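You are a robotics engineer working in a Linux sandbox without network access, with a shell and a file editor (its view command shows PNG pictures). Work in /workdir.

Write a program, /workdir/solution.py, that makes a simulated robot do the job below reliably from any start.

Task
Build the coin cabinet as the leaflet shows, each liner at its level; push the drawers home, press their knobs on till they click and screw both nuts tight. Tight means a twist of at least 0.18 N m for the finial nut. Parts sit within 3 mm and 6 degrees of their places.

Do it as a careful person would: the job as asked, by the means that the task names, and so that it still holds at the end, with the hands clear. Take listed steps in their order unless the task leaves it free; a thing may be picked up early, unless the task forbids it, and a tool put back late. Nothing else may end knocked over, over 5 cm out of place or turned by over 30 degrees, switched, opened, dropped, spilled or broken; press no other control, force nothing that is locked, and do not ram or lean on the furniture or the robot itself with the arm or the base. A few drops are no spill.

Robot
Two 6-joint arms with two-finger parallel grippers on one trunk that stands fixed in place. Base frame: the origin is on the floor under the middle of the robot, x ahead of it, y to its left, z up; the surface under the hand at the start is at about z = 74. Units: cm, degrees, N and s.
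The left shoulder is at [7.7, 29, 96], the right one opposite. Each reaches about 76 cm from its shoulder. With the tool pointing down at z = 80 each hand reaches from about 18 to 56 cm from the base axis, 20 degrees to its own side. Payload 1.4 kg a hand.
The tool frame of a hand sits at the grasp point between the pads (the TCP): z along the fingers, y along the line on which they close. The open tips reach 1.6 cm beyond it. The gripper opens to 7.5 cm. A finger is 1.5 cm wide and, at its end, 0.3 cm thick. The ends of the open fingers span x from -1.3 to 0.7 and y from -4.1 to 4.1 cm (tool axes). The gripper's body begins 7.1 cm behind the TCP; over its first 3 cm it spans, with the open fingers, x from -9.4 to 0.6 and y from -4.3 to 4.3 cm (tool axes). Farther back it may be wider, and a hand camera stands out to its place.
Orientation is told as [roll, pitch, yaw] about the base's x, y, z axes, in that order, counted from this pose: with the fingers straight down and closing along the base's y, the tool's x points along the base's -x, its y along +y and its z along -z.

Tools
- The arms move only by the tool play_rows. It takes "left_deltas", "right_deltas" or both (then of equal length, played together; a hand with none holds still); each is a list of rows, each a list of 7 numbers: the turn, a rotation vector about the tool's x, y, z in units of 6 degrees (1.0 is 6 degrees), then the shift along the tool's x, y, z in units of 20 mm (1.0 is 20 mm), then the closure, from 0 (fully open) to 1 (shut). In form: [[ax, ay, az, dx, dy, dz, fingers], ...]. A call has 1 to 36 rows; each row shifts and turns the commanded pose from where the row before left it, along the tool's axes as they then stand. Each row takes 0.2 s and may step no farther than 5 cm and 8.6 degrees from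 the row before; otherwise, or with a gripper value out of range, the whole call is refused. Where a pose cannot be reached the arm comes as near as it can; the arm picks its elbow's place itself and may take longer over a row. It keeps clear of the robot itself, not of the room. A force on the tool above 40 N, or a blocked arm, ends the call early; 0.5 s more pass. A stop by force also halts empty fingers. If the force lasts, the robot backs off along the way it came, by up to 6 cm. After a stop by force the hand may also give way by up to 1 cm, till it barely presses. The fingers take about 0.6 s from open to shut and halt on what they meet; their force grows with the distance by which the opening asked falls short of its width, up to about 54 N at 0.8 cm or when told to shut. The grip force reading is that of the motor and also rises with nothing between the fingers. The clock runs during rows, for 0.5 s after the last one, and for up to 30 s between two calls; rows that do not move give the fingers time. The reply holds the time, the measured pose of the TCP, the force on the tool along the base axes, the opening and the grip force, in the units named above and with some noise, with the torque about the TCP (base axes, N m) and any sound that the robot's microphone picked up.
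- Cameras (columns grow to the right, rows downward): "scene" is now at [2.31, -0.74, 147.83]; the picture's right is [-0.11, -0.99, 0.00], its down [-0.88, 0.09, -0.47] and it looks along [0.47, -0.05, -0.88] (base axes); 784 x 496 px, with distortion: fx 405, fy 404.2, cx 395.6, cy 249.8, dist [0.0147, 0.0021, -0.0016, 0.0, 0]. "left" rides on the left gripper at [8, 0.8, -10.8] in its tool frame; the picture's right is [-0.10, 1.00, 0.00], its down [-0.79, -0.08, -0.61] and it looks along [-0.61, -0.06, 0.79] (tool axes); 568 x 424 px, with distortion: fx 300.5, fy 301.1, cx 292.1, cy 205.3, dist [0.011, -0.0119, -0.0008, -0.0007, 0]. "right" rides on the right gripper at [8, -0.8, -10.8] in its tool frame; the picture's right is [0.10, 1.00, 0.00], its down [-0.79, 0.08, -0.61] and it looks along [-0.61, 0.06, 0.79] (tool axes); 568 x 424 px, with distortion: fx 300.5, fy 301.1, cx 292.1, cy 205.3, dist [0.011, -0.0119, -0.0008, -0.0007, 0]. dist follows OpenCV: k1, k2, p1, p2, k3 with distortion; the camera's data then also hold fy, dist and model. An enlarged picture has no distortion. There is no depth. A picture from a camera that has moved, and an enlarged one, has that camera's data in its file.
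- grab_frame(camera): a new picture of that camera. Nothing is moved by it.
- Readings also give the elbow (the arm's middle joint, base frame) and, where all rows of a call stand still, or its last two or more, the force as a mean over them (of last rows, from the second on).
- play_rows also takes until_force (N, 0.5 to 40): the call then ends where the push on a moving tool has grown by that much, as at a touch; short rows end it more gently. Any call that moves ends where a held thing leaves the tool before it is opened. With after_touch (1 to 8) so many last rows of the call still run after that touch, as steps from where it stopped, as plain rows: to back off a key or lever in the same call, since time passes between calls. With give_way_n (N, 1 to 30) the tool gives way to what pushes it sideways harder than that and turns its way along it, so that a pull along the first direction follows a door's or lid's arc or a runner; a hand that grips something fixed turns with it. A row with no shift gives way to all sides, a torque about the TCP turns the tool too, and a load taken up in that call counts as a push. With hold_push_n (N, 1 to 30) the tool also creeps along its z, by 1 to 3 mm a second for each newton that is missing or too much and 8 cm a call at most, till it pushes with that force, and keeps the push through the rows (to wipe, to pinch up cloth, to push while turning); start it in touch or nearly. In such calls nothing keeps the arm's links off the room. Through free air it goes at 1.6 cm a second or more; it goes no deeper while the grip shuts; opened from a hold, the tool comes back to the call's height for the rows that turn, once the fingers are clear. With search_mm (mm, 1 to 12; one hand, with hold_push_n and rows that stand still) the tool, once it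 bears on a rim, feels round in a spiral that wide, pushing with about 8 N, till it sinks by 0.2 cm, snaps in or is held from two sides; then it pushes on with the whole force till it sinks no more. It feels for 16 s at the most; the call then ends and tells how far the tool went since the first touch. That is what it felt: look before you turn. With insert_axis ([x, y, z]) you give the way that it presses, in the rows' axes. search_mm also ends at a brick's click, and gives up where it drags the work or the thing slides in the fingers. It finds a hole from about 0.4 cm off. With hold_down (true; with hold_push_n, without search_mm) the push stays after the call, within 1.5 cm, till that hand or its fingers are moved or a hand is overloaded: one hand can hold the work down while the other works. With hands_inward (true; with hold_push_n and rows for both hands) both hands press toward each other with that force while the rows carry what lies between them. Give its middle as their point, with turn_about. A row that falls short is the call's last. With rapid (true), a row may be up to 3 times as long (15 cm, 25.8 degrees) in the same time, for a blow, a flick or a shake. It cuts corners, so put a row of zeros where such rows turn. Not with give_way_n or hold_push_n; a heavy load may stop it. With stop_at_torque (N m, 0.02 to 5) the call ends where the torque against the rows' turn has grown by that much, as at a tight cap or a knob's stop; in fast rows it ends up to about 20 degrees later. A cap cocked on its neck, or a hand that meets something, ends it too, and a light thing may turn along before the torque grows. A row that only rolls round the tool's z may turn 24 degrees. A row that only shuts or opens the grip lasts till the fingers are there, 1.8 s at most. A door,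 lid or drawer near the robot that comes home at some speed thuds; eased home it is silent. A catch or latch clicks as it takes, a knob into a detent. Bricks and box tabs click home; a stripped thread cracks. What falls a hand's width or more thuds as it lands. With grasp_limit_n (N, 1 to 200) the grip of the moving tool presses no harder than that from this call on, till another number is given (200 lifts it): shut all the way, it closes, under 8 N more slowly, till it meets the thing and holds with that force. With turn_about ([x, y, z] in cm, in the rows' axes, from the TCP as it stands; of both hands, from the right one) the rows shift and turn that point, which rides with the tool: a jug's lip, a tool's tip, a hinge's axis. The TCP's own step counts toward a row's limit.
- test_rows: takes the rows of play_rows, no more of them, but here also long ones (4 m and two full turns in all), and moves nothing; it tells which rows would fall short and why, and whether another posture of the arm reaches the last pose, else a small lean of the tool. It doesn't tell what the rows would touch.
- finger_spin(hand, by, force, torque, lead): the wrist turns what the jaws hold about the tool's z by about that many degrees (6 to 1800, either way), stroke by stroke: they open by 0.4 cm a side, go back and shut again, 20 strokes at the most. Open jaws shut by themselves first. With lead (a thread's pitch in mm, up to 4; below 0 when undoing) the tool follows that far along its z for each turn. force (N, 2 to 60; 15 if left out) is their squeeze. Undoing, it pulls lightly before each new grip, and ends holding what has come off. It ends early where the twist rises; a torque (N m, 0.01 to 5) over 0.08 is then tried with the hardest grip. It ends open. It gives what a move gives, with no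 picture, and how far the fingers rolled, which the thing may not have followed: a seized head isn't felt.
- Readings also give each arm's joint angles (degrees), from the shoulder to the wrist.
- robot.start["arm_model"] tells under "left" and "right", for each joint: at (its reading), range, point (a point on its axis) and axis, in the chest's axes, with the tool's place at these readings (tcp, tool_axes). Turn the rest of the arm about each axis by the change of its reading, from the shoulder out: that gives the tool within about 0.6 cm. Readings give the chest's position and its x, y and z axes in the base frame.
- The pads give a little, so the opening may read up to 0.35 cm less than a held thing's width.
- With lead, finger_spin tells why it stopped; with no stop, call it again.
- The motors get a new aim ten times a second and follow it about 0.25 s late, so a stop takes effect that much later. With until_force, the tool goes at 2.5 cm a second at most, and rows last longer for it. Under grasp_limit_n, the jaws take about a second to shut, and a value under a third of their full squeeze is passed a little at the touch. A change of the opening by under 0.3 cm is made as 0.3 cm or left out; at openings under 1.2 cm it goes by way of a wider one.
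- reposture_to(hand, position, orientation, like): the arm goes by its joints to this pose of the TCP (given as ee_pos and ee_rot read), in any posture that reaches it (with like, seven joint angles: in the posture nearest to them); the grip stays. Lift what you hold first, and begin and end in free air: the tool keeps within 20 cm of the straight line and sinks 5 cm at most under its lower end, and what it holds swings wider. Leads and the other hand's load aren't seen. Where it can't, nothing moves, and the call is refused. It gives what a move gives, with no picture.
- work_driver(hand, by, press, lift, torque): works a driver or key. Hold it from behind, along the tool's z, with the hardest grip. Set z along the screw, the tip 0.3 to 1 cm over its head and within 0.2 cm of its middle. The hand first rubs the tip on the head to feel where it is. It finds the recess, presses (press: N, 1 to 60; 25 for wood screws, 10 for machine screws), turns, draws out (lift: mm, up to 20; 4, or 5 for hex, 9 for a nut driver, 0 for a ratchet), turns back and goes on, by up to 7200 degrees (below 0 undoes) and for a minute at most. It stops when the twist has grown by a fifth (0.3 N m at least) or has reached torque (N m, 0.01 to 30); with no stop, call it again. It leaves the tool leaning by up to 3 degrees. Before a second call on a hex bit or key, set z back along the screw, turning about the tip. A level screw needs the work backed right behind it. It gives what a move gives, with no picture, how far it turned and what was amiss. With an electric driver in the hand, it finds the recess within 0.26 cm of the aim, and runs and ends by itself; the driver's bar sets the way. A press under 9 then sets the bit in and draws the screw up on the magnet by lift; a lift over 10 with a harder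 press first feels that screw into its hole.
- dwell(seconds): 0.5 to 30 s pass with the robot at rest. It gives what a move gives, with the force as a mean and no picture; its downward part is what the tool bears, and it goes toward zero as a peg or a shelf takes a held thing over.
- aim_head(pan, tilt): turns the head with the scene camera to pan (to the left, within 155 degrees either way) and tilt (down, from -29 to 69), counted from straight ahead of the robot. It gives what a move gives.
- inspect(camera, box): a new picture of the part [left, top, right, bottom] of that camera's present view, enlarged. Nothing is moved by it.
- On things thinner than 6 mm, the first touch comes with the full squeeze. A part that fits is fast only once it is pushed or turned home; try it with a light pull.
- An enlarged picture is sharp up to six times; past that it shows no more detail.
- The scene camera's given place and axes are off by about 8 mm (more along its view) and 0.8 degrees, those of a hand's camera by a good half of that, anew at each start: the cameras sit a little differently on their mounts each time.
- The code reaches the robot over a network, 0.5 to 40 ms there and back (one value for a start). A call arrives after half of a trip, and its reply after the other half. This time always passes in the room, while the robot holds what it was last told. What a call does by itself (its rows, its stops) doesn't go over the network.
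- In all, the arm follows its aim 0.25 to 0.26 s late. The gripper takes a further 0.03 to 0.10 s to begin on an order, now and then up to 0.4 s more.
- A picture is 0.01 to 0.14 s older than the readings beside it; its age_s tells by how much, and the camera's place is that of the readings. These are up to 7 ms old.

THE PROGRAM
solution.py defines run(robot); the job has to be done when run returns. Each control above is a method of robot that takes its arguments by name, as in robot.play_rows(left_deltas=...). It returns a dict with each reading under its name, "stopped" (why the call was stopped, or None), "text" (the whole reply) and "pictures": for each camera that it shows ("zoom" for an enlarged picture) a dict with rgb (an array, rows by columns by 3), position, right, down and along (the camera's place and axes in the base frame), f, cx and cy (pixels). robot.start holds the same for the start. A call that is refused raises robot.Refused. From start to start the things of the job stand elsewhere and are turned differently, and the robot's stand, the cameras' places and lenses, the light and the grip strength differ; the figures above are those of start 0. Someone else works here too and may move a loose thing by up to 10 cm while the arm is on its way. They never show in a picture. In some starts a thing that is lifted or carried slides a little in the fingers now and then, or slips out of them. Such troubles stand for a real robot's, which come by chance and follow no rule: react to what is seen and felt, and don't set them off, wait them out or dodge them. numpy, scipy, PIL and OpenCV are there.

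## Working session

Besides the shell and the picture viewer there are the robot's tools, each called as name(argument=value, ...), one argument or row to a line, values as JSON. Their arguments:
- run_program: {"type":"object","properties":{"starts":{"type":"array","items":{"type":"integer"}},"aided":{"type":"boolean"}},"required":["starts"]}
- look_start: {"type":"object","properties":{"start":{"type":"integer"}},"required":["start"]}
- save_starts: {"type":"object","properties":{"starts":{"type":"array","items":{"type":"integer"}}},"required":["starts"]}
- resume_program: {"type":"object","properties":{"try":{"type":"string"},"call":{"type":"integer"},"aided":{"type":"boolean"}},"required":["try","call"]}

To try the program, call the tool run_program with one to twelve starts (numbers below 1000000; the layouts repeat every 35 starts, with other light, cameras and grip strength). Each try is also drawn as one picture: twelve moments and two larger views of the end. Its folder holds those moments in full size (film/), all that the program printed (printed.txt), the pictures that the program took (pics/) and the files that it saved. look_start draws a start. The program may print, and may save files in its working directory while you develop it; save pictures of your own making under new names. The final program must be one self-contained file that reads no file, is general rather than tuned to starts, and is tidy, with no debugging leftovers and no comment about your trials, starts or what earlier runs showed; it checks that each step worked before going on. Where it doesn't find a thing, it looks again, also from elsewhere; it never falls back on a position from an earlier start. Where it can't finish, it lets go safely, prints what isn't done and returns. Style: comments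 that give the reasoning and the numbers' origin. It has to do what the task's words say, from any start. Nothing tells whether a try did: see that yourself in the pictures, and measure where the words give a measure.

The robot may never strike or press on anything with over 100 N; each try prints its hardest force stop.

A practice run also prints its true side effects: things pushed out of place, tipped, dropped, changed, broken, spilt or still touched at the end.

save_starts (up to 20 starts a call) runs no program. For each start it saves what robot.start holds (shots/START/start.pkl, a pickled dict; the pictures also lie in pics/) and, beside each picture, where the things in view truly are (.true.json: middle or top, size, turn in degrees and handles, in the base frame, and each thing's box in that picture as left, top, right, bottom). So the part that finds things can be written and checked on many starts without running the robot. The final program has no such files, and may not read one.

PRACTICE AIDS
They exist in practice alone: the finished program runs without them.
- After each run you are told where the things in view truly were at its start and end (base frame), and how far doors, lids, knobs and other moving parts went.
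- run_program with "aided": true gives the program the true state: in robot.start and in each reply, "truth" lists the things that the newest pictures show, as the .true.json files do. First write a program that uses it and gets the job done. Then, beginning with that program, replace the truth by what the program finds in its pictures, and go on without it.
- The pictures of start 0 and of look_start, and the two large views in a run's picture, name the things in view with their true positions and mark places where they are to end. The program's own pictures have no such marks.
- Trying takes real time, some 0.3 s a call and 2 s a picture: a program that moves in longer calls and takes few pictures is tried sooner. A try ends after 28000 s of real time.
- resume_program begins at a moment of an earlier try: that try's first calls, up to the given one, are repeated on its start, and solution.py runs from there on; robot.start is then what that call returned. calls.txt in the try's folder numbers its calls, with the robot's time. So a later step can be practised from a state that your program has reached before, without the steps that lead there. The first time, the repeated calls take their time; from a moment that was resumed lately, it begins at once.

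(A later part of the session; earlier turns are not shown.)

```bash
cd /workdir && cat src/c_vision.py src/d_kin.py
```

```text
# ---------------------------------------------------------------------------
# Seeing: the known shapes are laid over the pictures and pulled onto the edges in them.
# ---------------------------------------------------------------------------
class Body:
    """A part, a hand or a camera: a pose in its parent's frame and how well that is known."""

    def __init__(self, name, shape=None, T=None, cov=None, parent=None):
        self.name, self.shape, self.parent = name, shape, parent
        self.T = np.eye(4) if T is None else T
        self.cov = spread(1, 3) if cov is None else cov

    @property
    def world(self):
        return self.T if self.parent is None else self.parent.world @ self.T

    def attach(self, parent):
        world = self.world
        self.parent = parent
        self.T = world if parent is None else inv(parent.world) @ world

    def lineage(self):
        return [self] + ([] if self.parent is None else self.parent.lineage())


def camera_pose(picture):
    axes = np.column_stack([picture['right'], picture['down'], picture['along']])
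    return pose(picture['position'], Rotation.from_matrix(axes).as_matrix())


class View:
    """One picture with its lens. The camera is a Body, so that a fit can correct it."""

    def __init__(self, picture, camera):
        self.camera = camera
        self.rgb = np.ascontiguousarray(picture['rgb'])
        self.size = np.array(self.rgb.shape[1::-1])
        self.f = np.array([picture['f'], picture.get('fy', picture['f'])], float)
        self.centre = np.array([picture['cx'], picture['cy']], float) + PIXEL_CENTRE
        self.dist = np.array(picture.get('dist', np.zeros(5)), float)
        # A soft logarithm makes an edge in shadow count like one in the light.
        self.tone = np.log(cv2.GaussianBlur(self.rgb.astype(np.float32), (0, 0), 0.7) + 25.0)
        self.usable = np.zeros(self.rgb.shape[:2], np.uint8)
        self.usable[3:-5, 3:-3] = 1

    def project(self, points):
        """Pixels and depths of points in the base frame."""
        c = at(inv(self.camera.world), points)
        depth = c[..., 2]
        x, y = (np.clip(c[..., i] / np.maximum(depth, 0.1), -2, 2) for i in (0, 1))
        k1, k2, p1, p2, k3 = self.dist
        r2 = np.minimum(x * x + y * y, 2.5)
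        radial = 1 + r2 * (k1 + r2 * (k2 + r2 * k3))
        xd = x * radial + 2 * p1 * x * y + p2 * (r2 + 2 * x * x)
        yd = y * radial + p1 * (r2 + 2 * y * y) + 2 * p2 * x * y
        return np.stack([xd, yd], -1) * self.f + self.centre, depth

    def rays(self, pixels):
        K = np.array([[self.f[0], 0, self.centre[0]], [0, self.f[1], self.centre[1]], [0, 0, 1]])
        xy = cv2.undistortPoints(np.asarray(pixels, float).reshape(-1, 1, 2), K, self.dist)[:, 0]
        return unit(np.c_[xy, np.ones(len(xy))]) @ self.camera.world[:3, :3].T

    def on_level(self, pixels, z):
        """Where the rays through these pixels meet the level z."""
        d, eye = self.rays(pixels), self.camera.world[:3, 3]
        return eye + d * ((z - eye[2]) / d[:, 2:])

    def shows(self, pixels):
        px = np.rint(pixels).astype(int)
        ok = np.all((px >= 0) & (px < self.size), axis=-1)
        px = np.clip(px, 0, self.size - 1)
        return ok & (self.usable[px[..., 1], px[..., 0]] > 0)

    def cover(self, points):
        """Leave out the part of the picture that a solid with these corners takes up."""
        fill_hull(self.usable, self.project(points)[0], 0)

    def cover_balls(self, centres, radii):
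        sight = unit(centres - self.camera.world[:3, 3])
        u = unit(np.cross(sight, self.camera.world[:3, 1]))
        angles = np.linspace(0, 2 * np.pi, 10, endpoint=False)[:, None, None]
        pixels, depths = self.project(centres + (1.1 * radii + 0.2)[:, None] * (np.cos(angles) * u + np.sin(angles) * np.cross(sight, u)))
        for k in np.flatnonzero(depths.min(0) > 1):
            fill_hull(self.usable, pixels[:, k], 0)

    def sample(self, image, pixels):
        grid = np.asarray(pixels, np.float32)
        shape = grid.shape[:-1]
        grid = grid.reshape(shape[0], -1, 2)
        out = cv2.remap(image, grid[..., 0], grid[..., 1], cv2.INTER_LINEAR, borderMode=cv2.BORDER_REPLICATE)
        return out.reshape(shape + image.shape[2:])


def hidden(points, eye, bodies):
    """Which points are cut off from the eye by a solid of one of the bodies."""
    out = np.zeros(len(points), bool)
    start = points + 0.04 * unit(eye - points)
    for body in bodies:
        back = inv(body.world)
        p = at(back, start)
        d = at(back, eye) - p
        d[np.abs(d) < 1e-9] = 1e-9
        lo, hi = body.shape.bounds
        a, b = (lo - p) / d, (hi - p) / d
        near = np.flatnonzero(~out & (np.maximum(np.minimum(a, b).max(1), 0) < np.minimum(np.maximum(a, b).min(1), 1)))
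        if len(near):
            p, d = p[near, None], d[near, None]
            a, b = (body.shape.lo + 0.005 - p) / d, (body.shape.hi - 0.005 - p) / d
            out[near] = (np.maximum(np.minimum(a, b).max(2), 0) < np.minimum(np.maximum(a, b).min(2), 1)).any(1)
    return out


class Trace:
    """The visible outline of one body in one view, with the picture's edges across it."""

    def __init__(self, view, body, blockers, reach):
        self.view, self.body, self.reach = view, body, reach
        T, eye = body.world, view.camera.world[:3, 3]
        local, along = body.shape.outline(at(inv(T), eye))
        points = at(T, local)
        px, depth = view.project(points)
        step = view.project(at(T, local + 0.02 * along))[0] - px
        length = np.linalg.norm(step, axis=1)
        per_cm = view.f[0] / np.maximum(depth, 1)
        # Edges seen end on tell nothing, and samples nearer than 3 pixels tell the same.
        keep = (depth > 2) & view.shows(px) & (length > 0.005 * per_cm)
        share = np.minimum(length / 0.02 * body.shape.step / 3.0, 1)
        keep &= np.diff(np.floor(np.cumsum(share)), prepend=0) > 0
        self.index = np.flatnonzero(keep)
        blockers = [b for b in blockers if b is not body or not isinstance(b.shape, Turned)]
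        if len(self.index):
            self.index = self.index[~hidden(points[self.index], eye, blockers)]
        self.local, self.pixels = local[self.index], px[self.index]
        self.noise = np.hypot(EDGE_NOISE, SHAPE_ERROR * per_cm[self.index])
        self.count = len(self.index)
        if self.count:
            tangent = unit(step[self.index])
            self.normal = tangent[:, ::-1] * (1, -1)
            if reach:
                self.read_edges(tangent)

    def read_edges(self, tangent):
        view = self.view
        across = np.arange(-self.reach - 3, self.reach + 4)
        line = self.pixels[:, None] + across[:, None] * self.normal[:, None]
        strip = line[:, :, None] + np.arange(-2, 3)[:, None] * tangent[:, None, None]
        tone = view.sample(view.tone, strip).mean(2)
        slope = (tone[:, 2:] - tone[:, :-2]) / 2
        grey = slope.mean(2, keepdims=True)
        # A change of hue counts more than one of brightness, which grain and shadows also make.
        power = np.sqrt(grey[..., 0] ** 2 + 2 * ((slope - grey) ** 2).sum(2))
        left, mid, right = power[:, 1:-3], power[:, 2:-2], power[:, 3:-1]
        crisp = mid - 0.7 * np.minimum(power[:, :-4], power[:, 4:])
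        peak = (mid > left) & (mid >= right) & view.shows(line[:, 3:-3])
        self.strength = np.where(peak, np.clip((crisp - 0.006) / 0.03, 0, 1), 0)
        self.offset = across[3:-3] + 0.5 * (left - right) / np.minimum(left - 2 * mid + right, -1e-9) * peak

    def moved(self):
        """How far each sample now lies across its edge from where the picture was read."""
        return ((self.view.project(at(self.body.world, self.local))[0] - self.pixels) * self.normal).sum(1)

    def slopes(self, free):
        """Derivatives of moved() by the twists of the free bodies."""
        view = self.view
        points = at(self.body.world, self.local)
        cam = view.camera.world
        c = at(inv(cam), points)
        n = self.normal * view.f
        g = (np.c_[n, -(n * c[:, :2]).sum(1) / c[:, 2]] / c[:, 2:]) @ cam[:3, :3].T
        J = np.zeros((self.count, 6 * len(free)))
        carried, carrying = self.body.lineage(), view.camera.lineage()
        for i, body in enumerate(free):
            sign = (body in carried) - (body in carrying)
            if sign:
                axes = np.eye(3) if body.parent is None else body.parent.world[:3, :3]
                J[:, 6 * i:6 * i + 6] = sign * np.c_[g @ axes, np.cross(points - body.world[:3, 3], g) @ axes]
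        return J

    def match(self, width):
        """Per sample, the way to the likeliest edge within about width pixels, and its weight."""
        way = self.offset - self.moved()[:, None]
        merit = self.strength * np.exp(-0.5 * (way / width) ** 2)
        best = merit.argmax(1)
        rows = np.arange(self.count)
        return way[rows, best], merit[rows, best]

    def commit(self):
        """Forget all edges but the ones on which the samples lie now."""
        way = np.abs(self.offset - self.moved()[:, None]) + 99 * (self.strength == 0)
        self.strength = self.strength * ((way == way.min(1, keepdims=True)) & (way < 1.2 + self.noise[:, None]))


def coarse_search(traces, free, prior, rng):
    """The twist, drawn from the prior, under which most samples fall on edges."""
    J = np.vstack([t.slopes(free) for t in traces])
    reach = traces[0].reach
    strength = np.vstack([t.strength for t in traces]).astype(np.float32)
    pick = rng.permutation(len(J))[:500]
    J, strength = J[pick], strength[pick]
    root = np.linalg.cholesky(prior)
    # Search along the few directions of the prior that move the outline most.
    _, gain, basis = np.linalg.svd(J @ root / math.sqrt(len(J)), full_matrices=False)
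    basis = basis[gain > 0.5]
    if not len(basis):
        return np.zeros(len(prior))
    gain = gain[:len(basis)]
    A = (J @ root @ basis.T).astype(np.float32)
    rows = np.arange(len(J))[:, None] * (2 * reach + 3)
    draws = rng.normal(size=(len(basis), 2500)) * 1.3
    draws[:, 0] = 0
    for width in np.geomspace(max(reach / 8, 1.2), 1.0, 5):
        ridge = np.zeros_like(strength)
        for k in range(-int(3 * width), int(3 * width) + 1):
            moved = np.roll(strength, k, 1)
            moved[:, :max(k, 0)] = moved[:, moved.shape[1] + min(k, 0):] = 0
            ridge = np.maximum(ridge, moved * math.exp(-0.5 * (k / width) ** 2))
        ridge = np.pad(ridge, ((0, 0), (1, 1))).ravel()
        cols = np.clip(np.rint(A @ draws.astype(np.float32)).astype(int) + reach + 1, 0, 2 * reach + 2)
        score = ridge[rows + cols].mean(0) - 0.002 * (draws ** 2).sum(0)
        elite = draws[:, np.argsort(-score)[:40]]
        draws = np.repeat(elite, 25, 1)
        draws += rng.normal(size=draws.shape) * np.minimum(0.7 * width / gain, 0.6)[:, None]
        draws[:, ::25] = elite
    return root @ basis.T @ elite[:, 0]


def doubt_of(bodies):
    return block_diag(*[b.cov + 1e-12 * np.eye(6) for b in bodies])


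def nudge_all(bodies, twist):
    for i, body in enumerate(bodies):
        body.T = nudged(body.T, twist[6 * i:6 * i + 6])


def refine(traces, free, start, widths):
    """Least squares on the traces' matches, and on the free bodies' poses as they were at the start.

    Each free body gets its new covariance as .found_cov.
    """
    info = np.linalg.inv(doubt_of(free))
    for width in widths:
        off = np.concatenate([gap(b.T, T) for b, T in zip(free, start)])
        H, pull = info.copy(), -info @ off
        for t in traces:
            way, weight = t.match(width)
            J = t.slopes(free)
            # Neighbouring samples share their errors: a trace counts as 30 samples at most.
            weight = weight * min(1, 30 / t.count) / t.noise ** 2
            H += J.T @ (J * weight[:, None])
            pull += J.T @ (way * weight)
        nudge_all(free, np.linalg.solve(H, pull))
    cov = np.linalg.inv(H)
    for i, body in enumerate(free):
        body.found_cov = cov[6 * i:6 * i + 6, 6 * i:6 * i + 6]


def fit(views, seen, free, blockers, searches=None):
    """Correct the poses of the free bodies so that the seen ones lie on the views' edges.

    searches lists pairs like (seen, free) for which a coarse search comes first. Returns the traces.
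    """
    rng = np.random.default_rng(0)
    start = [b.T for b in free]

    def trace(bodies, reach):
        traces = [Trace(v, b, blockers, reach) for v in views for b in bodies]
        return [t for t in traces if t.count >= 3]

    for shown, moved in [(seen, free)] if searches is None else searches:
        traces = trace(shown, 0)
        if traces:
            J = np.vstack([t.slopes(moved) for t in traces])
            doubt = np.percentile(np.sqrt(((J @ doubt_of(moved)) * J).sum(1)), 85)
            if doubt > 1.0:
                traces = trace(shown, int(np.clip(3 * doubt + 2, 5, 70)))
                nudge_all(moved, coarse_search(traces, moved, doubt_of(moved), rng))
    for widths in ((2.5, 2.0, 1.5), (1.5, 1.0, 1.0, 0.8, 0.8)):
        traces = trace(seen, 6)
        refine(traces, free, start, widths)
    return traces


def support(traces, bodies):
    """The share of the bodies' visible outline that lies on edges, and the number of samples that do."""
    good = total = 0
    for t in traces:
        if t.body in bodies:
            way, weight = t.match(0.7 + 0.7 * t.noise[:, None])
            good, total = good + int(((np.abs(way) < 0.8 + t.noise) & (weight > 0.15)).sum()), total + t.count
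    return good / max(total, 1), good
# ---------------------------------------------------------------------------
# The arm's geometry, reduced from robot.start["arm_model"]. Joint vectors here are
# (azimuth, shoulder, elbow, wrist pitch, wrist yaw, roll) in degrees, the last two
# counted from a straight wrist with the camera under it. All functions take many at once.
# ---------------------------------------------------------------------------
SHOULDER_OUT, UPPER_ARM, FOREARM, FOREARM_BEND, WRIST_LINK = 2.0, 26.4, 25.22, 13.76, 7.4
TCP_FROM_WRIST = np.array([4.4, 0.0, 16.64])
JOINT_LOW = np.array([-100, -88, 2, -88, -88, -118.0])
JOINT_HIGH = np.array([100, 118, 175, 88, 88, 118.0])


def skeleton(q, base):
    """Shoulder, elbow, forearm's end, wrist centre and wrist motor as (..., 5, 3), and the tool's pose."""
    azimuth, shoulder, elbow, pitch, yaw, roll = np.moveaxis(np.radians(q), -1, 0)[..., None]
    out = np.cos(azimuth) * EX + np.sin(azimuth) * EY
    across = np.cos(azimuth) * EY - np.sin(azimuth) * EX

    def leaning(angle):
        return np.sin(angle) * out + np.cos(angle) * EZ

    link, under = leaning(shoulder + elbow + pitch), leaning(shoulder + elbow + pitch + np.pi / 2)
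    steps = [base + SHOULDER_OUT * out, UPPER_ARM * leaning(shoulder),
             FOREARM * leaning(shoulder + elbow - math.radians(FOREARM_BEND)), WRIST_LINK * link, -4.5 * under]
    joints = np.cumsum(np.stack(steps, -2), -2)
    z = np.cos(yaw) * link + np.sin(yaw) * across
    side = np.cos(yaw) * across - np.sin(yaw) * link
    T = np.zeros(np.shape(q)[:-1] + (4, 4))
    T[..., :3, 0] = np.cos(roll) * under + np.sin(roll) * side
    T[..., :3, 1] = np.cos(roll) * side - np.sin(roll) * under
    T[..., :3, 2] = z
    T[..., :3, 3] = joints[..., 3, :] + T[..., :3, :3] @ TCP_FROM_WRIST
    T[..., 3, 3] = 1
    return joints, T


def posture(T, base, offsets=0):
    """Joint readings for tool poses, and how many degrees they keep from the limits (< 0: beyond)."""
    x, z = T[..., :3, 0], T[..., :3, 2]
    wrist = T[..., :3, 3] - T[..., :3, :3] @ TCP_FROM_WRIST - base
    azimuth = np.arctan2(wrist[..., 1], wrist[..., 0])
    c, s = np.cos(azimuth), np.sin(azimuth)
    yaw = np.arcsin(np.clip(c * z[..., 1] - s * z[..., 0], -1, 1))
    lean = np.arctan2(c * z[..., 0] + s * z[..., 1], z[..., 2]) % (2 * np.pi)
    x_out, x_across = c * x[..., 0] + s * x[..., 1], c * x[..., 1] - s * x[..., 0]
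    x_link = np.sin(lean) * x_out + np.cos(lean) * x[..., 2]
    roll = np.arctan2(np.cos(yaw) * x_across - np.sin(yaw) * x_link, np.cos(lean) * x_out - np.sin(lean) * x[..., 2])
    r = np.hypot(wrist[..., 0], wrist[..., 1]) - SHOULDER_OUT - WRIST_LINK * np.sin(lean)
    h = wrist[..., 2] - WRIST_LINK * np.cos(lean)
    cos_bend = (r * r + h * h - UPPER_ARM ** 2 - FOREARM ** 2) / (2 * UPPER_ARM * FOREARM)
    bend = np.arccos(np.clip(cos_bend, -1, 1))
    shoulder = np.arctan2(r, h) - np.arctan2(FOREARM * np.sin(bend), UPPER_ARM + FOREARM * np.cos(bend))
    elbow = bend + math.radians(FOREARM_BEND)
    q = np.degrees(np.stack([azimuth, shoulder, elbow, lean - shoulder - elbow, yaw, roll], -1)) - offsets
    slack = np.minimum(q - JOINT_LOW, JOINT_HIGH - q).min(-1)
    # Near full stretch a centimetre of reach counts like 5 degrees of a joint.
    return q, np.minimum(slack, 5 * (UPPER_ARM + FOREARM - np.hypot(r, h)))


def line(A, B, step=1.0, angle=5.0):
    """Poses from A (left out) straight to B, no farther apart than step (cm) and angle."""
    distance, turned = apart(A, B)
    n = max(1, math.ceil(distance / step), math.ceil(turned / angle))
    d = gap(B, A)
    return [nudged(A, d * i / n) for i in range(1, n + 1)]
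```

```bash
cd /workdir && cat src/e_find.py src/f_plan.py
```

```text
# ---------------------------------------------------------------------------
# Finding things with no idea where they are: the head's pictures are redrawn as seen from
# straight above, and each part's upper face is tried at every place and turn.
# ---------------------------------------------------------------------------
MAP_CORNER, MAP_SIZE, MAP_STEP, POOL = np.array([12.0, -64.0]), (720, 1280), 0.1, 4
# Colours as log(red / green), log(blue / green) and log(green), less those of the table top,
# which takes out the light's and the camera's cast.
COLOURS = {'mahogany': (0.37, 0.0, -0.72), 'tray': (-0.13, 0.2, 0.0), 'green': (-0.76, -0.05, -0.27),
           'red': (0.73, 0.19, -0.9), 'blue': (-0.53, 0.75, -0.57), 'orange': (0.34, -0.47, -0.38)}
# For each kind: the height of the face that is searched for, and its colour.
FACES = {'left tray': (TRAY_HEIGHT, 'tray'), 'right tray': (TRAY_HEIGHT, 'tray'), 'plinth': (PLINTH_HEIGHT, 'mahogany'),
         'top': (TOP_THICKNESS, 'mahogany'), 'left side': (SIDE_HEIGHT, 'mahogany'), 'right side': (SIDE_HEIGHT, 'mahogany'),
         'back': (11.5, None), 'drawer': (1.2, None), 'board': (4.0, 'mahogany'),
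         **{colour: (0.55, colour) for colour in WELL_RADII}}


def log_colour(rgb):
    red, green, blue = np.moveaxis(np.log(np.asarray(rgb, np.float32) + 4), -1, 0)
    return np.stack([red - green, blue - green, green], -1)


def likeness(colour, name):
    return np.exp(-0.5 * (((colour - np.float32(COLOURS[name])) / np.float32((0.1, 0.1, 0.5))) ** 2).sum(-1))


def cell_of(xy):
    return (np.asarray(xy)[..., :2] - MAP_CORNER) / MAP_STEP


def fill_hull(image, pixels, value=1):
    """Paint the convex hull of (column, row) points."""
    hull = cv2.convexHull(np.rint(np.clip(pixels, -5000, 5000) * 8).astype(np.int32))
    cv2.fillConvexPoly(image, hull, value, cv2.LINE_8, 3)


class Overview:
    """The head camera's pictures of the whole table, coarsest first."""

    def __init__(self, views):
        self.views, self.eye = views, views[0].camera.world[:3, 3]
        self.maps, self.table = {}, 0
        colour = self.from_above(TABLE_Z)[::5, ::5].reshape(-1, 3)
        wood = (colour[:, 0] > 0.15) & (colour[:, 0] < 0.55) & (colour[:, 1] < -0.25) & (colour[:, 2] > 4.2)
        self.maps, self.table = {}, np.median(colour[wood], 0)

    def from_above(self, level):
        level = round(level, 1)
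        if level not in self.maps:
            # The way from the table into a picture is smooth: it is worked out at every 8th cell.
            cells = np.moveaxis(np.mgrid[3.5:MAP_SIZE[0]:8, 3.5:MAP_SIZE[1]:8], 0, -1)
            points = np.dstack([cells * MAP_STEP + MAP_CORNER, np.full(cells.shape[:2], level)])
            rgb = np.zeros(MAP_SIZE + (3,), np.uint8)
            for view in self.views:
                pixels = cv2.resize(view.project(points)[0].astype(np.float32), MAP_SIZE[::-1])
                shown = cv2.remap(view.usable, pixels, None, cv2.INTER_NEAREST) > 0
                np.copyto(rgb, view.sample(view.rgb, pixels), where=shown[..., None])
            self.maps[level] = np.where(rgb.any(2, keepdims=True), log_colour(rgb) - self.table, np.float32(0))
        return self.maps[level]

    def flattened(self, points, level):
        """The cells, as (column, row), on which points fall in the view from above."""
        return cell_of(self.eye + (points - self.eye) * ((level - self.eye[2]) / (points[:, 2:] - self.eye[2])))[:, ::-1]

    def layers(self, level, material):
        """Pooled maps of edges in 8 directions, then of the material, then of its absence."""
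        colour = self.from_above(level)
        smooth = cv2.GaussianBlur(colour * np.float32((1.5, 1.5, 1)), (0, 0), 1.0)
        dx, dy = (cv2.Sobel(smooth, -1, *order, scale=1 / 8) for order in ((0, 1), (1, 0)))
        xx, yy, xy = ((a * b) @ np.ones(3, np.float32) for a, b in ((dx, dx), (dy, dy), (dx, dy)))
        layers = []
        for k in range(8):
            c, s = math.cos(k * np.pi / 8), math.sin(k * np.pi / 8)
            across, along = s * s * xx - 2 * s * c * xy + c * c * yy, c * c * xx + 2 * s * c * xy + s * s * yy
            edge = np.clip((np.sqrt(np.abs(across)) - np.sqrt(np.abs(along)) - 0.015) / 0.04, 0, 1)
            layers.append(cv2.dilate(edge, np.ones((7, 7))))
        like = cv2.blur(likeness(colour, material), (5, 5)) if material else 0 * xx
        return np.rint(100 * np.array(layers + [like, 1 - like])[:, ::POOL, ::POOL]).astype(np.int16)

    def guesses(self, kind, foot, yaws, count, near=None):
        """The poses at which the kind's upper face matches best, within near = (point, radius)."""
        shape, (height, material) = SHAPES[kind], FACES[kind]
        on_face = np.flatnonzero(np.abs(shape.points[:, 2] - height) < 1e-6)
        on_face = on_face[np.linspace(0, len(on_face) - 1, 90).astype(int)]
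        lo, hi = shape.points[on_face, :2].min(0), shape.points[on_face, :2].max(0)
        inset = np.minimum(0.8, (hi - lo) / 2)
        rim = np.array([(a, b) for a in np.linspace(0, 1, 9) for b in np.linspace(0, 1, 9) if {a, b} & {0, 1}])
        spots = np.vstack([shape.points[on_face, :2], lo + inset + rim * (hi - lo - 2 * inset), lo - 0.8 + rim * (hi - lo + 1.6)])
        headings = np.arctan2(shape.along[on_face, 1], shape.along[on_face, 0])
        pad = 66
        layers = np.pad(self.layers(foot + height, material), ((0, 0), (pad, pad), (pad, pad)))
        rows, columns = np.array(MAP_SIZE) // POOL
        scores = np.zeros((len(yaws), rows, columns), np.int16)
        for score, yaw in zip(scores, np.radians(yaws)):
            cells = np.rint(spots @ turn(yaw * EZ)[:2, :2].T / (MAP_STEP * POOL)).astype(int) + pad
            which = np.r_[np.rint((headings + yaw) * 8 / np.pi).astype(int) % 8, [8] * len(rim), [9] * len(rim)]
            for k, (i, j) in zip(which, cells):
                score += layers[k, i:i + rows, j:j + columns]
        places = np.moveaxis(np.mgrid[:rows, :columns], 0, -1) * MAP_STEP * POOL + MAP_CORNER
        if near is not None:
            scores[:, np.linalg.norm(places - near[0][:2], axis=-1) > near[1]] = 0
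        found = []
        for _ in range(count):
            k, i, j = np.unravel_index(scores.argmax(), scores.shape)
            found.append(flat_pose(*places[i, j], foot, yaws[k]))
            scores[np.abs(wrap(yaws - yaws[k])) < 15, max(i - 4, 0):i + 5, max(j - 4, 0):j + 5] = 0
        return found

    def coloured(self, part):
        """Whether a liner has its own colour; the other parts are told apart by their shapes."""
        if part.kind not in WELL_RADII:
            return True
        spots = [(x, y, 0.55) for x in (-3.5, -0.8, 0.8, 3.5) for y in (-4.5, -1.7, 1.7, 4.5)]
        view = self.views[0]
        colour = log_colour(view.sample(view.rgb, view.project(at(part.world, spots))[0])) - self.table
        return max(WELL_RADII, key=lambda name: likeness(colour, name).sum()) == part.kind

    def brass(self, level, known):
        """How much each cell looks like brass: as red as the table, far less blue, and not dark."""
        colour = cv2.GaussianBlur(self.from_above(level), (0, 0), 0.8)
        mask = np.clip((-colour[..., 1] - 0.15) / 0.2, 0, 1) * np.clip((0.3 - colour[..., 0]) / 0.08, 0, 1)
        mask *= colour[..., 2] > -1.2
        # The glints are white; they lie inside the patches.
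        mask = cv2.morphologyEx(mask, cv2.MORPH_CLOSE, cv2.getStructuringElement(cv2.MORPH_ELLIPSE, (7, 7)))
        for body in known:
            for lo, hi in zip(body.shape.lo, body.shape.hi):
                fill_hull(mask, self.flattened(at(body.world, corners(lo - 0.1, hi + 0.1)), level), 0)
        return mask

    def silhouette(self, body, level, corner, size):
        patch = np.zeros(size, np.float32)
        ring = np.array([(math.cos(a), math.sin(a), 0) for a in np.linspace(0, 2 * np.pi, 16, endpoint=False)])
        rings = [self.flattened(at(body.world, r * ring + z * EZ), level) - corner[::-1] for z, r in body.shape.profile]
        for a, b in zip(rings, rings[1:]):
            fill_hull(patch, np.vstack([a, b]))
        return patch

    def explain(self, mask, level, body):
        """Shift a round part onto the brass near it. Returns how well they agree, from 0 to 1."""
        corner = np.rint(self.flattened(at(body.T, [(0, 0, 0.8)]), level)[0, ::-1]).astype(int) - 30
        patch = self.silhouette(body, level, corner, (61, 61))
        window = cv2.getRectSubPix(mask, (77, 77), tuple(float(c) for c in corner[::-1] + 30))
        # Brass just outside of the silhouette speaks against it as much as a gap inside.
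        halo = cv2.dilate(patch, cv2.getStructuringElement(cv2.MORPH_ELLIPSE, (13, 13))) - patch
        inside, outside = (cv2.matchTemplate(window, image, cv2.TM_CCORR) for image in (patch, halo))
        _, agreement, _, (j, i) = cv2.minMaxLoc(inside / (patch.sum() + outside))
        body.T = shifted(body.T, (np.array([i, j, 8]) - 8) * MAP_STEP)
        return agreement


def sheet_corners(view, table):
    """The leaflet's corners in the picture, clockwise from the top left: the topmost large white patch."""
    colour = log_colour(cv2.blur(view.rgb, (2, 2))) - table
    white = (colour[..., 1] > 0.25) & (colour[..., 2] > -0.1) & (np.abs(colour[..., 0] + 0.15) < 0.2) & (view.usable > 0)
    white = cv2.morphologyEx(white.astype(np.uint8), cv2.MORPH_OPEN, np.ones((3, 3)))
    outlines = cv2.findContours(cv2.dilate(white, np.ones((2, 2))), cv2.RETR_EXTERNAL, cv2.CHAIN_APPROX_SIMPLE)[0]
    large = [o for o in outlines if cv2.contourArea(o) > 3000]
    if not large:
        return None
    hull = cv2.convexHull(min(large, key=lambda o: o[:, 0, 1].min()))
    quad = cv2.approxPolyN(hull.astype(np.float32), 4).reshape(4, 2)
    return quad[np.argsort(np.arctan2(*(quad - quad.mean(0)).T[::-1]))]


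# The leaflet is an A3 sheet that leans back by 30 degrees. The parts boxes of its steps 4 to 7
# show each level's liner at these places, in cm from the top left corner.
SHEET, SHEET_LEAN = (42.0, 29.7), 30
LINER_ICONS = ((29.2, 3.9), (37.3, 3.9), (4.9, 12.6), (13.0, 12.6))


def liner_order(view, quad):
    """The liners' colours from the lowest drawer up; quad holds the sheet's corners in the view."""
    H = cv2.getPerspectiveTransform(np.float32([(0, 0), (1, 0), (1, 1), (0, 1)]) * np.float32(SHEET), np.float32(quad))
    # Hue and strength of the printed colours against the white paper, as in log_colour.
    prints = {'green': (-0.7, -0.2), 'red': (1.0, 0.0), 'blue': (-0.5, 0.55), 'orange': (0.55, -0.7)}
    match = []
    for icon in LINER_ICONS:
        spots = np.dstack(np.meshgrid(np.linspace(-1.1, 0.9, 21), np.linspace(-0.8, 0.8, 17))) + icon
        colour = log_colour(view.sample(view.rgb, cv2.perspectiveTransform(spots, H))).reshape(-1, 3)
        tint = colour[:, :2] - np.median(colour[:, :2], 0)
        tint = tint[np.argsort(-np.linalg.norm(tint, axis=1))[:25]].mean(0)
        match.append(unit(list(prints.values())) @ unit(tint))
    levels, colours = linear_sum_assignment(match, maximize=True)
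    sure = np.array(match)[levels, colours].min() > 0.6
    return [list(prints)[k] for k in colours] if sure else None
# ---------------------------------------------------------------------------
# Keeping clear: the arm is a cloud of balls (x, y, z, radius), the room a set of boxes.
# The hand's sizes come from the data sheet and from its outline in the head's camera.
# ---------------------------------------------------------------------------
FULL_OPENING, FINGERTIP = 7.5, 1.6
# A finger is a wedge with a flat inner face. Per z of the tool: x from, x to, thickness.
FINGER = np.array([(-6.5, -9.4, 1.0, 2.7), (-5, -9.2, 0.9, 2.4), (-4, -6.2, 0.85, 2.0), (-3, -4.6, 0.8, 1.5),
                   (-1.5, -3.2, 0.72, 0.9), (0, -2.1, 0.68, 0.55), (FINGERTIP, -0.8, 0.65, 0.3)])
TRAVEL_MARGIN = 1.3     # cm; the soft arm trails its path by up to a centimetre
JOINT_REACH = np.array([0.75, 0.75, 0.65, 0.4, 0.3, 0.2])    # cm that a degree of each joint moves the hand


def finger_balls():
    balls = []
    for z in 1.45 - np.cumsum(np.r_[0, np.linspace(0.3, 0.8, 14)]):
        lo, hi, thickness = (np.interp(z, FINGER[:, 0], FINGER[:, k]) for k in (1, 2, 3))
        r = thickness / 2
        balls += [(x, r, z, r) for x in spaced(lo + r, hi - r, max(0.5, 1.5 * r))]
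        if r > 0.4:
            balls += [(x, thickness - 0.2, z, 0.2) for x in (lo + 0.2, hi - 0.2)]
    return np.array(balls)


def palm_balls():
    rail = [(x, y, -7.5, 1.25) for x in spaced(-8.5, 0.2, 1.5) for y in spaced(-3.6, 3.6, 1.5)]
    motor = [(-4.4, 0, z, 3.1) for z in (-10.5, -12.5, -14.5)] + [(-8.2, y, -9.6, 1.7) for y in both(0.7)]
    camera = [(x, 0, -12.3, 1.9) for x in (0, 2.2, 4.4, 6.6)] + [(9.0, y, -12.1, 2.1) for y in both(0.8)]
    return np.array(rail + motor + camera)


FINGER_BALLS, PALM_BALLS = finger_balls(), palm_balls()
# The links' balls as weights on the skeleton's points, and their radii with a margin.
LINK_WEIGHTS = np.vstack([np.linspace(a, b, n + 1)[1:] for a, b, n in zip(np.eye(5), np.eye(5)[1:], (6, 7, 2, 1))])
LINK_RADII = np.repeat([5.0, 4.8, 4.2, 4.0], (6, 7, 2, 1))


def hand_balls(opening):
    finger = FINGER_BALLS + (0, opening / 2, 0, 0)
    return np.vstack([finger, finger * (1, -1, 1, 1), PALM_BALLS])


def skin(body, frame):
    """Points on the faces of the body's boxes, as balls in the given frame."""
    points = []
    for lo, hi in zip(body.shape.lo, body.shape.hi):
        grid = np.stack(np.meshgrid(*[spaced(a, b, 1.2) for a, b in zip(lo, hi)]), -1).reshape(-1, 3)
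        points.append(grid[((grid == lo) | (grid == hi)).any(1)])
    points = at(inv(frame) @ body.world, np.vstack(points))
    return np.c_[points, np.zeros(len(points))]


def placed(balls, T):
    """The balls' centres at each of the poses, as (poses, balls, 3)."""
    return balls[:, :3] @ np.swapaxes(T[:, :3, :3], 1, 2) + T[:, None, :3, 3]


def clearance(centres, radii, bodies, cap=TRAVEL_MARGIN):
    """For each set of centres, the least gap between its balls and the bodies, up to cap."""
    points, radius = centres.reshape(-1, 3), np.tile(radii, len(centres))
    low, high = np.ascontiguousarray(points.T) - radius - cap, np.ascontiguousarray(points.T) + radius + cap
    lowest, highest = low.min(1), high.max(1)
    gaps = np.full(len(points), cap)
    for body in bodies:
        T = body.world
        box = at(T, body.shape.corners)
        lo, hi = box.min(0), box.max(0)
        if np.all(lowest < hi) and np.all(highest > lo):
            near = np.flatnonzero(np.all(low < hi[:, None], 0) & np.all(high > lo[:, None], 0))
            if len(near):
                distance = box_distance(at(inv(T), points[near]), body.shape.lo, body.shape.hi).min(1)
                gaps[near] = np.minimum(gaps[near], distance - radius[near])
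    return gaps.reshape(centres.shape[:2]).min(1)


class Limb:
    """An arm's geometry, with what the cameras have shown about the errors of its readings.

    The errors are a twist of the arm's base (cm, radians), a fixed offset of each joint and a
    second offset of each that changes as the arm moves (degrees). Postures are readings.
    """
    DRIFT = np.array([0.08, 0.12, 0.12, 0.35, 0.35, 0.35])

    def __init__(self, side):
        self.side, self.base = side, np.array([6.0, 30.0 * side, 96.0])
        self.errors = np.zeros(18)
        self.doubt = block_diag(spread((1.2, 1.2, 0.6), 0.8), np.diag(np.r_[[0.5] * 3, [2.5] * 3, self.DRIFT] ** 2))
        self.q, self.opening, self.other = np.zeros(6), FULL_OPENING, None

    def mounting(self, errors):
        return nudged(pose(self.base), errors[:6]) @ pose(-self.base)

    def forward(self, q, errors=None):
        """The skeleton's points and the tool's pose as they truly are at the readings q."""
        errors = self.errors if errors is None else errors
        joints, T = skeleton(q + errors[6:12] + errors[12:], self.base)
        return at(self.mounting(errors), joints), self.mounting(errors) @ T

    def backward(self, T):
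        return posture(inv(self.mounting(self.errors)) @ T, self.base, self.errors[6:12] + self.errors[12:])

    def balls(self):
        """The whole arm where it is now, without the small balls of the fingers' upper corners."""
        joints, T = self.forward(self.q)
        hand = hand_balls(self.opening)
        hand = hand[hand[:, 3] != 0.2]
        return np.vstack([at(T, hand[:, :3]), LINK_WEIGHTS @ joints]), np.r_[hand[:, 3], LINK_RADII]

    def room(self, q, bodies, opening, cargo=None, wary=True):
        """The clearance at each posture from the bodies and, if wary, from the other arm."""
        joints, T = self.forward(q)
        hand = hand_balls(opening) if cargo is None else np.vstack([hand_balls(opening), cargo])
        centres, radii = np.hstack([placed(hand, T), LINK_WEIGHTS @ joints]), np.r_[hand[:, 3], LINK_RADII]
        room = clearance(centres, radii, bodies)
        if wary:
            theirs, sizes = self.other.balls()
            reach = radii + sizes.max() + TRAVEL_MARGIN
            i, j = np.nonzero(np.all((centres > theirs.min(0) - reach[:, None]) & (centres < theirs.max(0) + reach[:, None]), 2))
            if len(i):
                np.minimum.at(room, i, (cdist(centres[i, j], theirs) - sizes).min(1) - radii[j] - 0.7)
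        return room

    def route(self, goal, bodies, opening, cargo=None, upright=None):
        """Postures that lead from here to the goal through free air, or None.

        upright is a direction in the tool's frame that has to stay within 25 degrees of straight up.
        """
        ends = np.array([self.q, goal])
        end_places, end_room = self.forward(ends)[1][:, :3, 3], self.room(ends, bodies, opening, cargo)

        def free(q):
            T = self.forward(q)[1]
            # The full margin is asked for only away from the two ends, which may be tight.
            need = np.minimum((end_room + 0.25 * cdist(T[:, :3, 3], end_places)).min(1), TRAVEL_MARGIN) - 0.05
            level = upright is None or (T[:, 2, :3] @ upright > math.cos(math.radians(25)))
            return (self.room(q, bodies, opening, cargo) >= need) & level

        def passable(a, b):
            q = spaced(a * JOINT_REACH, b * JOINT_REACH, 0.8) / JOINT_REACH
            return free(q[2::5] if len(q) > 2 else q).all() and free(q).all()

        rng, nodes, tried = np.random.default_rng(0), ends, {(0, 1): passable(*ends)}
        if tried[0, 1]:
            return ends
        for scatter in (0, 8, 15, 25, 35):
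            q = ends[0] + np.linspace(0, 1, 7 if scatter == 0 else 30)[:, None] * (ends[1] - ends[0])
            q = np.clip(q + scatter * rng.normal(size=q.shape), JOINT_LOW + 3, JOINT_HIGH - 3)
            T = self.forward(q)[1]
            if upright is not None:
                T = np.array([pose(A[:3, 3], shortest_turn(A[:3, :3] @ upright, EZ) @ A[:3, :3]) for A in T])
            q, slack = self.backward(np.vstack([shifted(T, rise * EZ) for rise in (0, 2, 4, 7, 11, 16)]))
            q = q[slack > 2]
            nodes = np.vstack([nodes, q[free(q)]]) if len(q) else nodes
            cost = cdist(nodes * JOINT_REACH, nodes * JOINT_REACH) + 2
            for _ in range(60):
                for (i, j), good in tried.items():
                    cost[i, j] = cost[j, i] = cost[i, j] if good else np.inf
                before = dijkstra(cost, indices=1, return_predecessors=True)[1]
                if before[0] < 0:
                    break
                way = [0]
                while way[-1] != 1:
                    way.append(before[way[-1]])
                for leg in zip(way, way[1:]):
                    if leg not in tried:
                        tried[leg] = passable(*nodes[list(leg)])
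                    if not tried[leg]:
                        break
                else:
                    return nodes[way]
        return None
```

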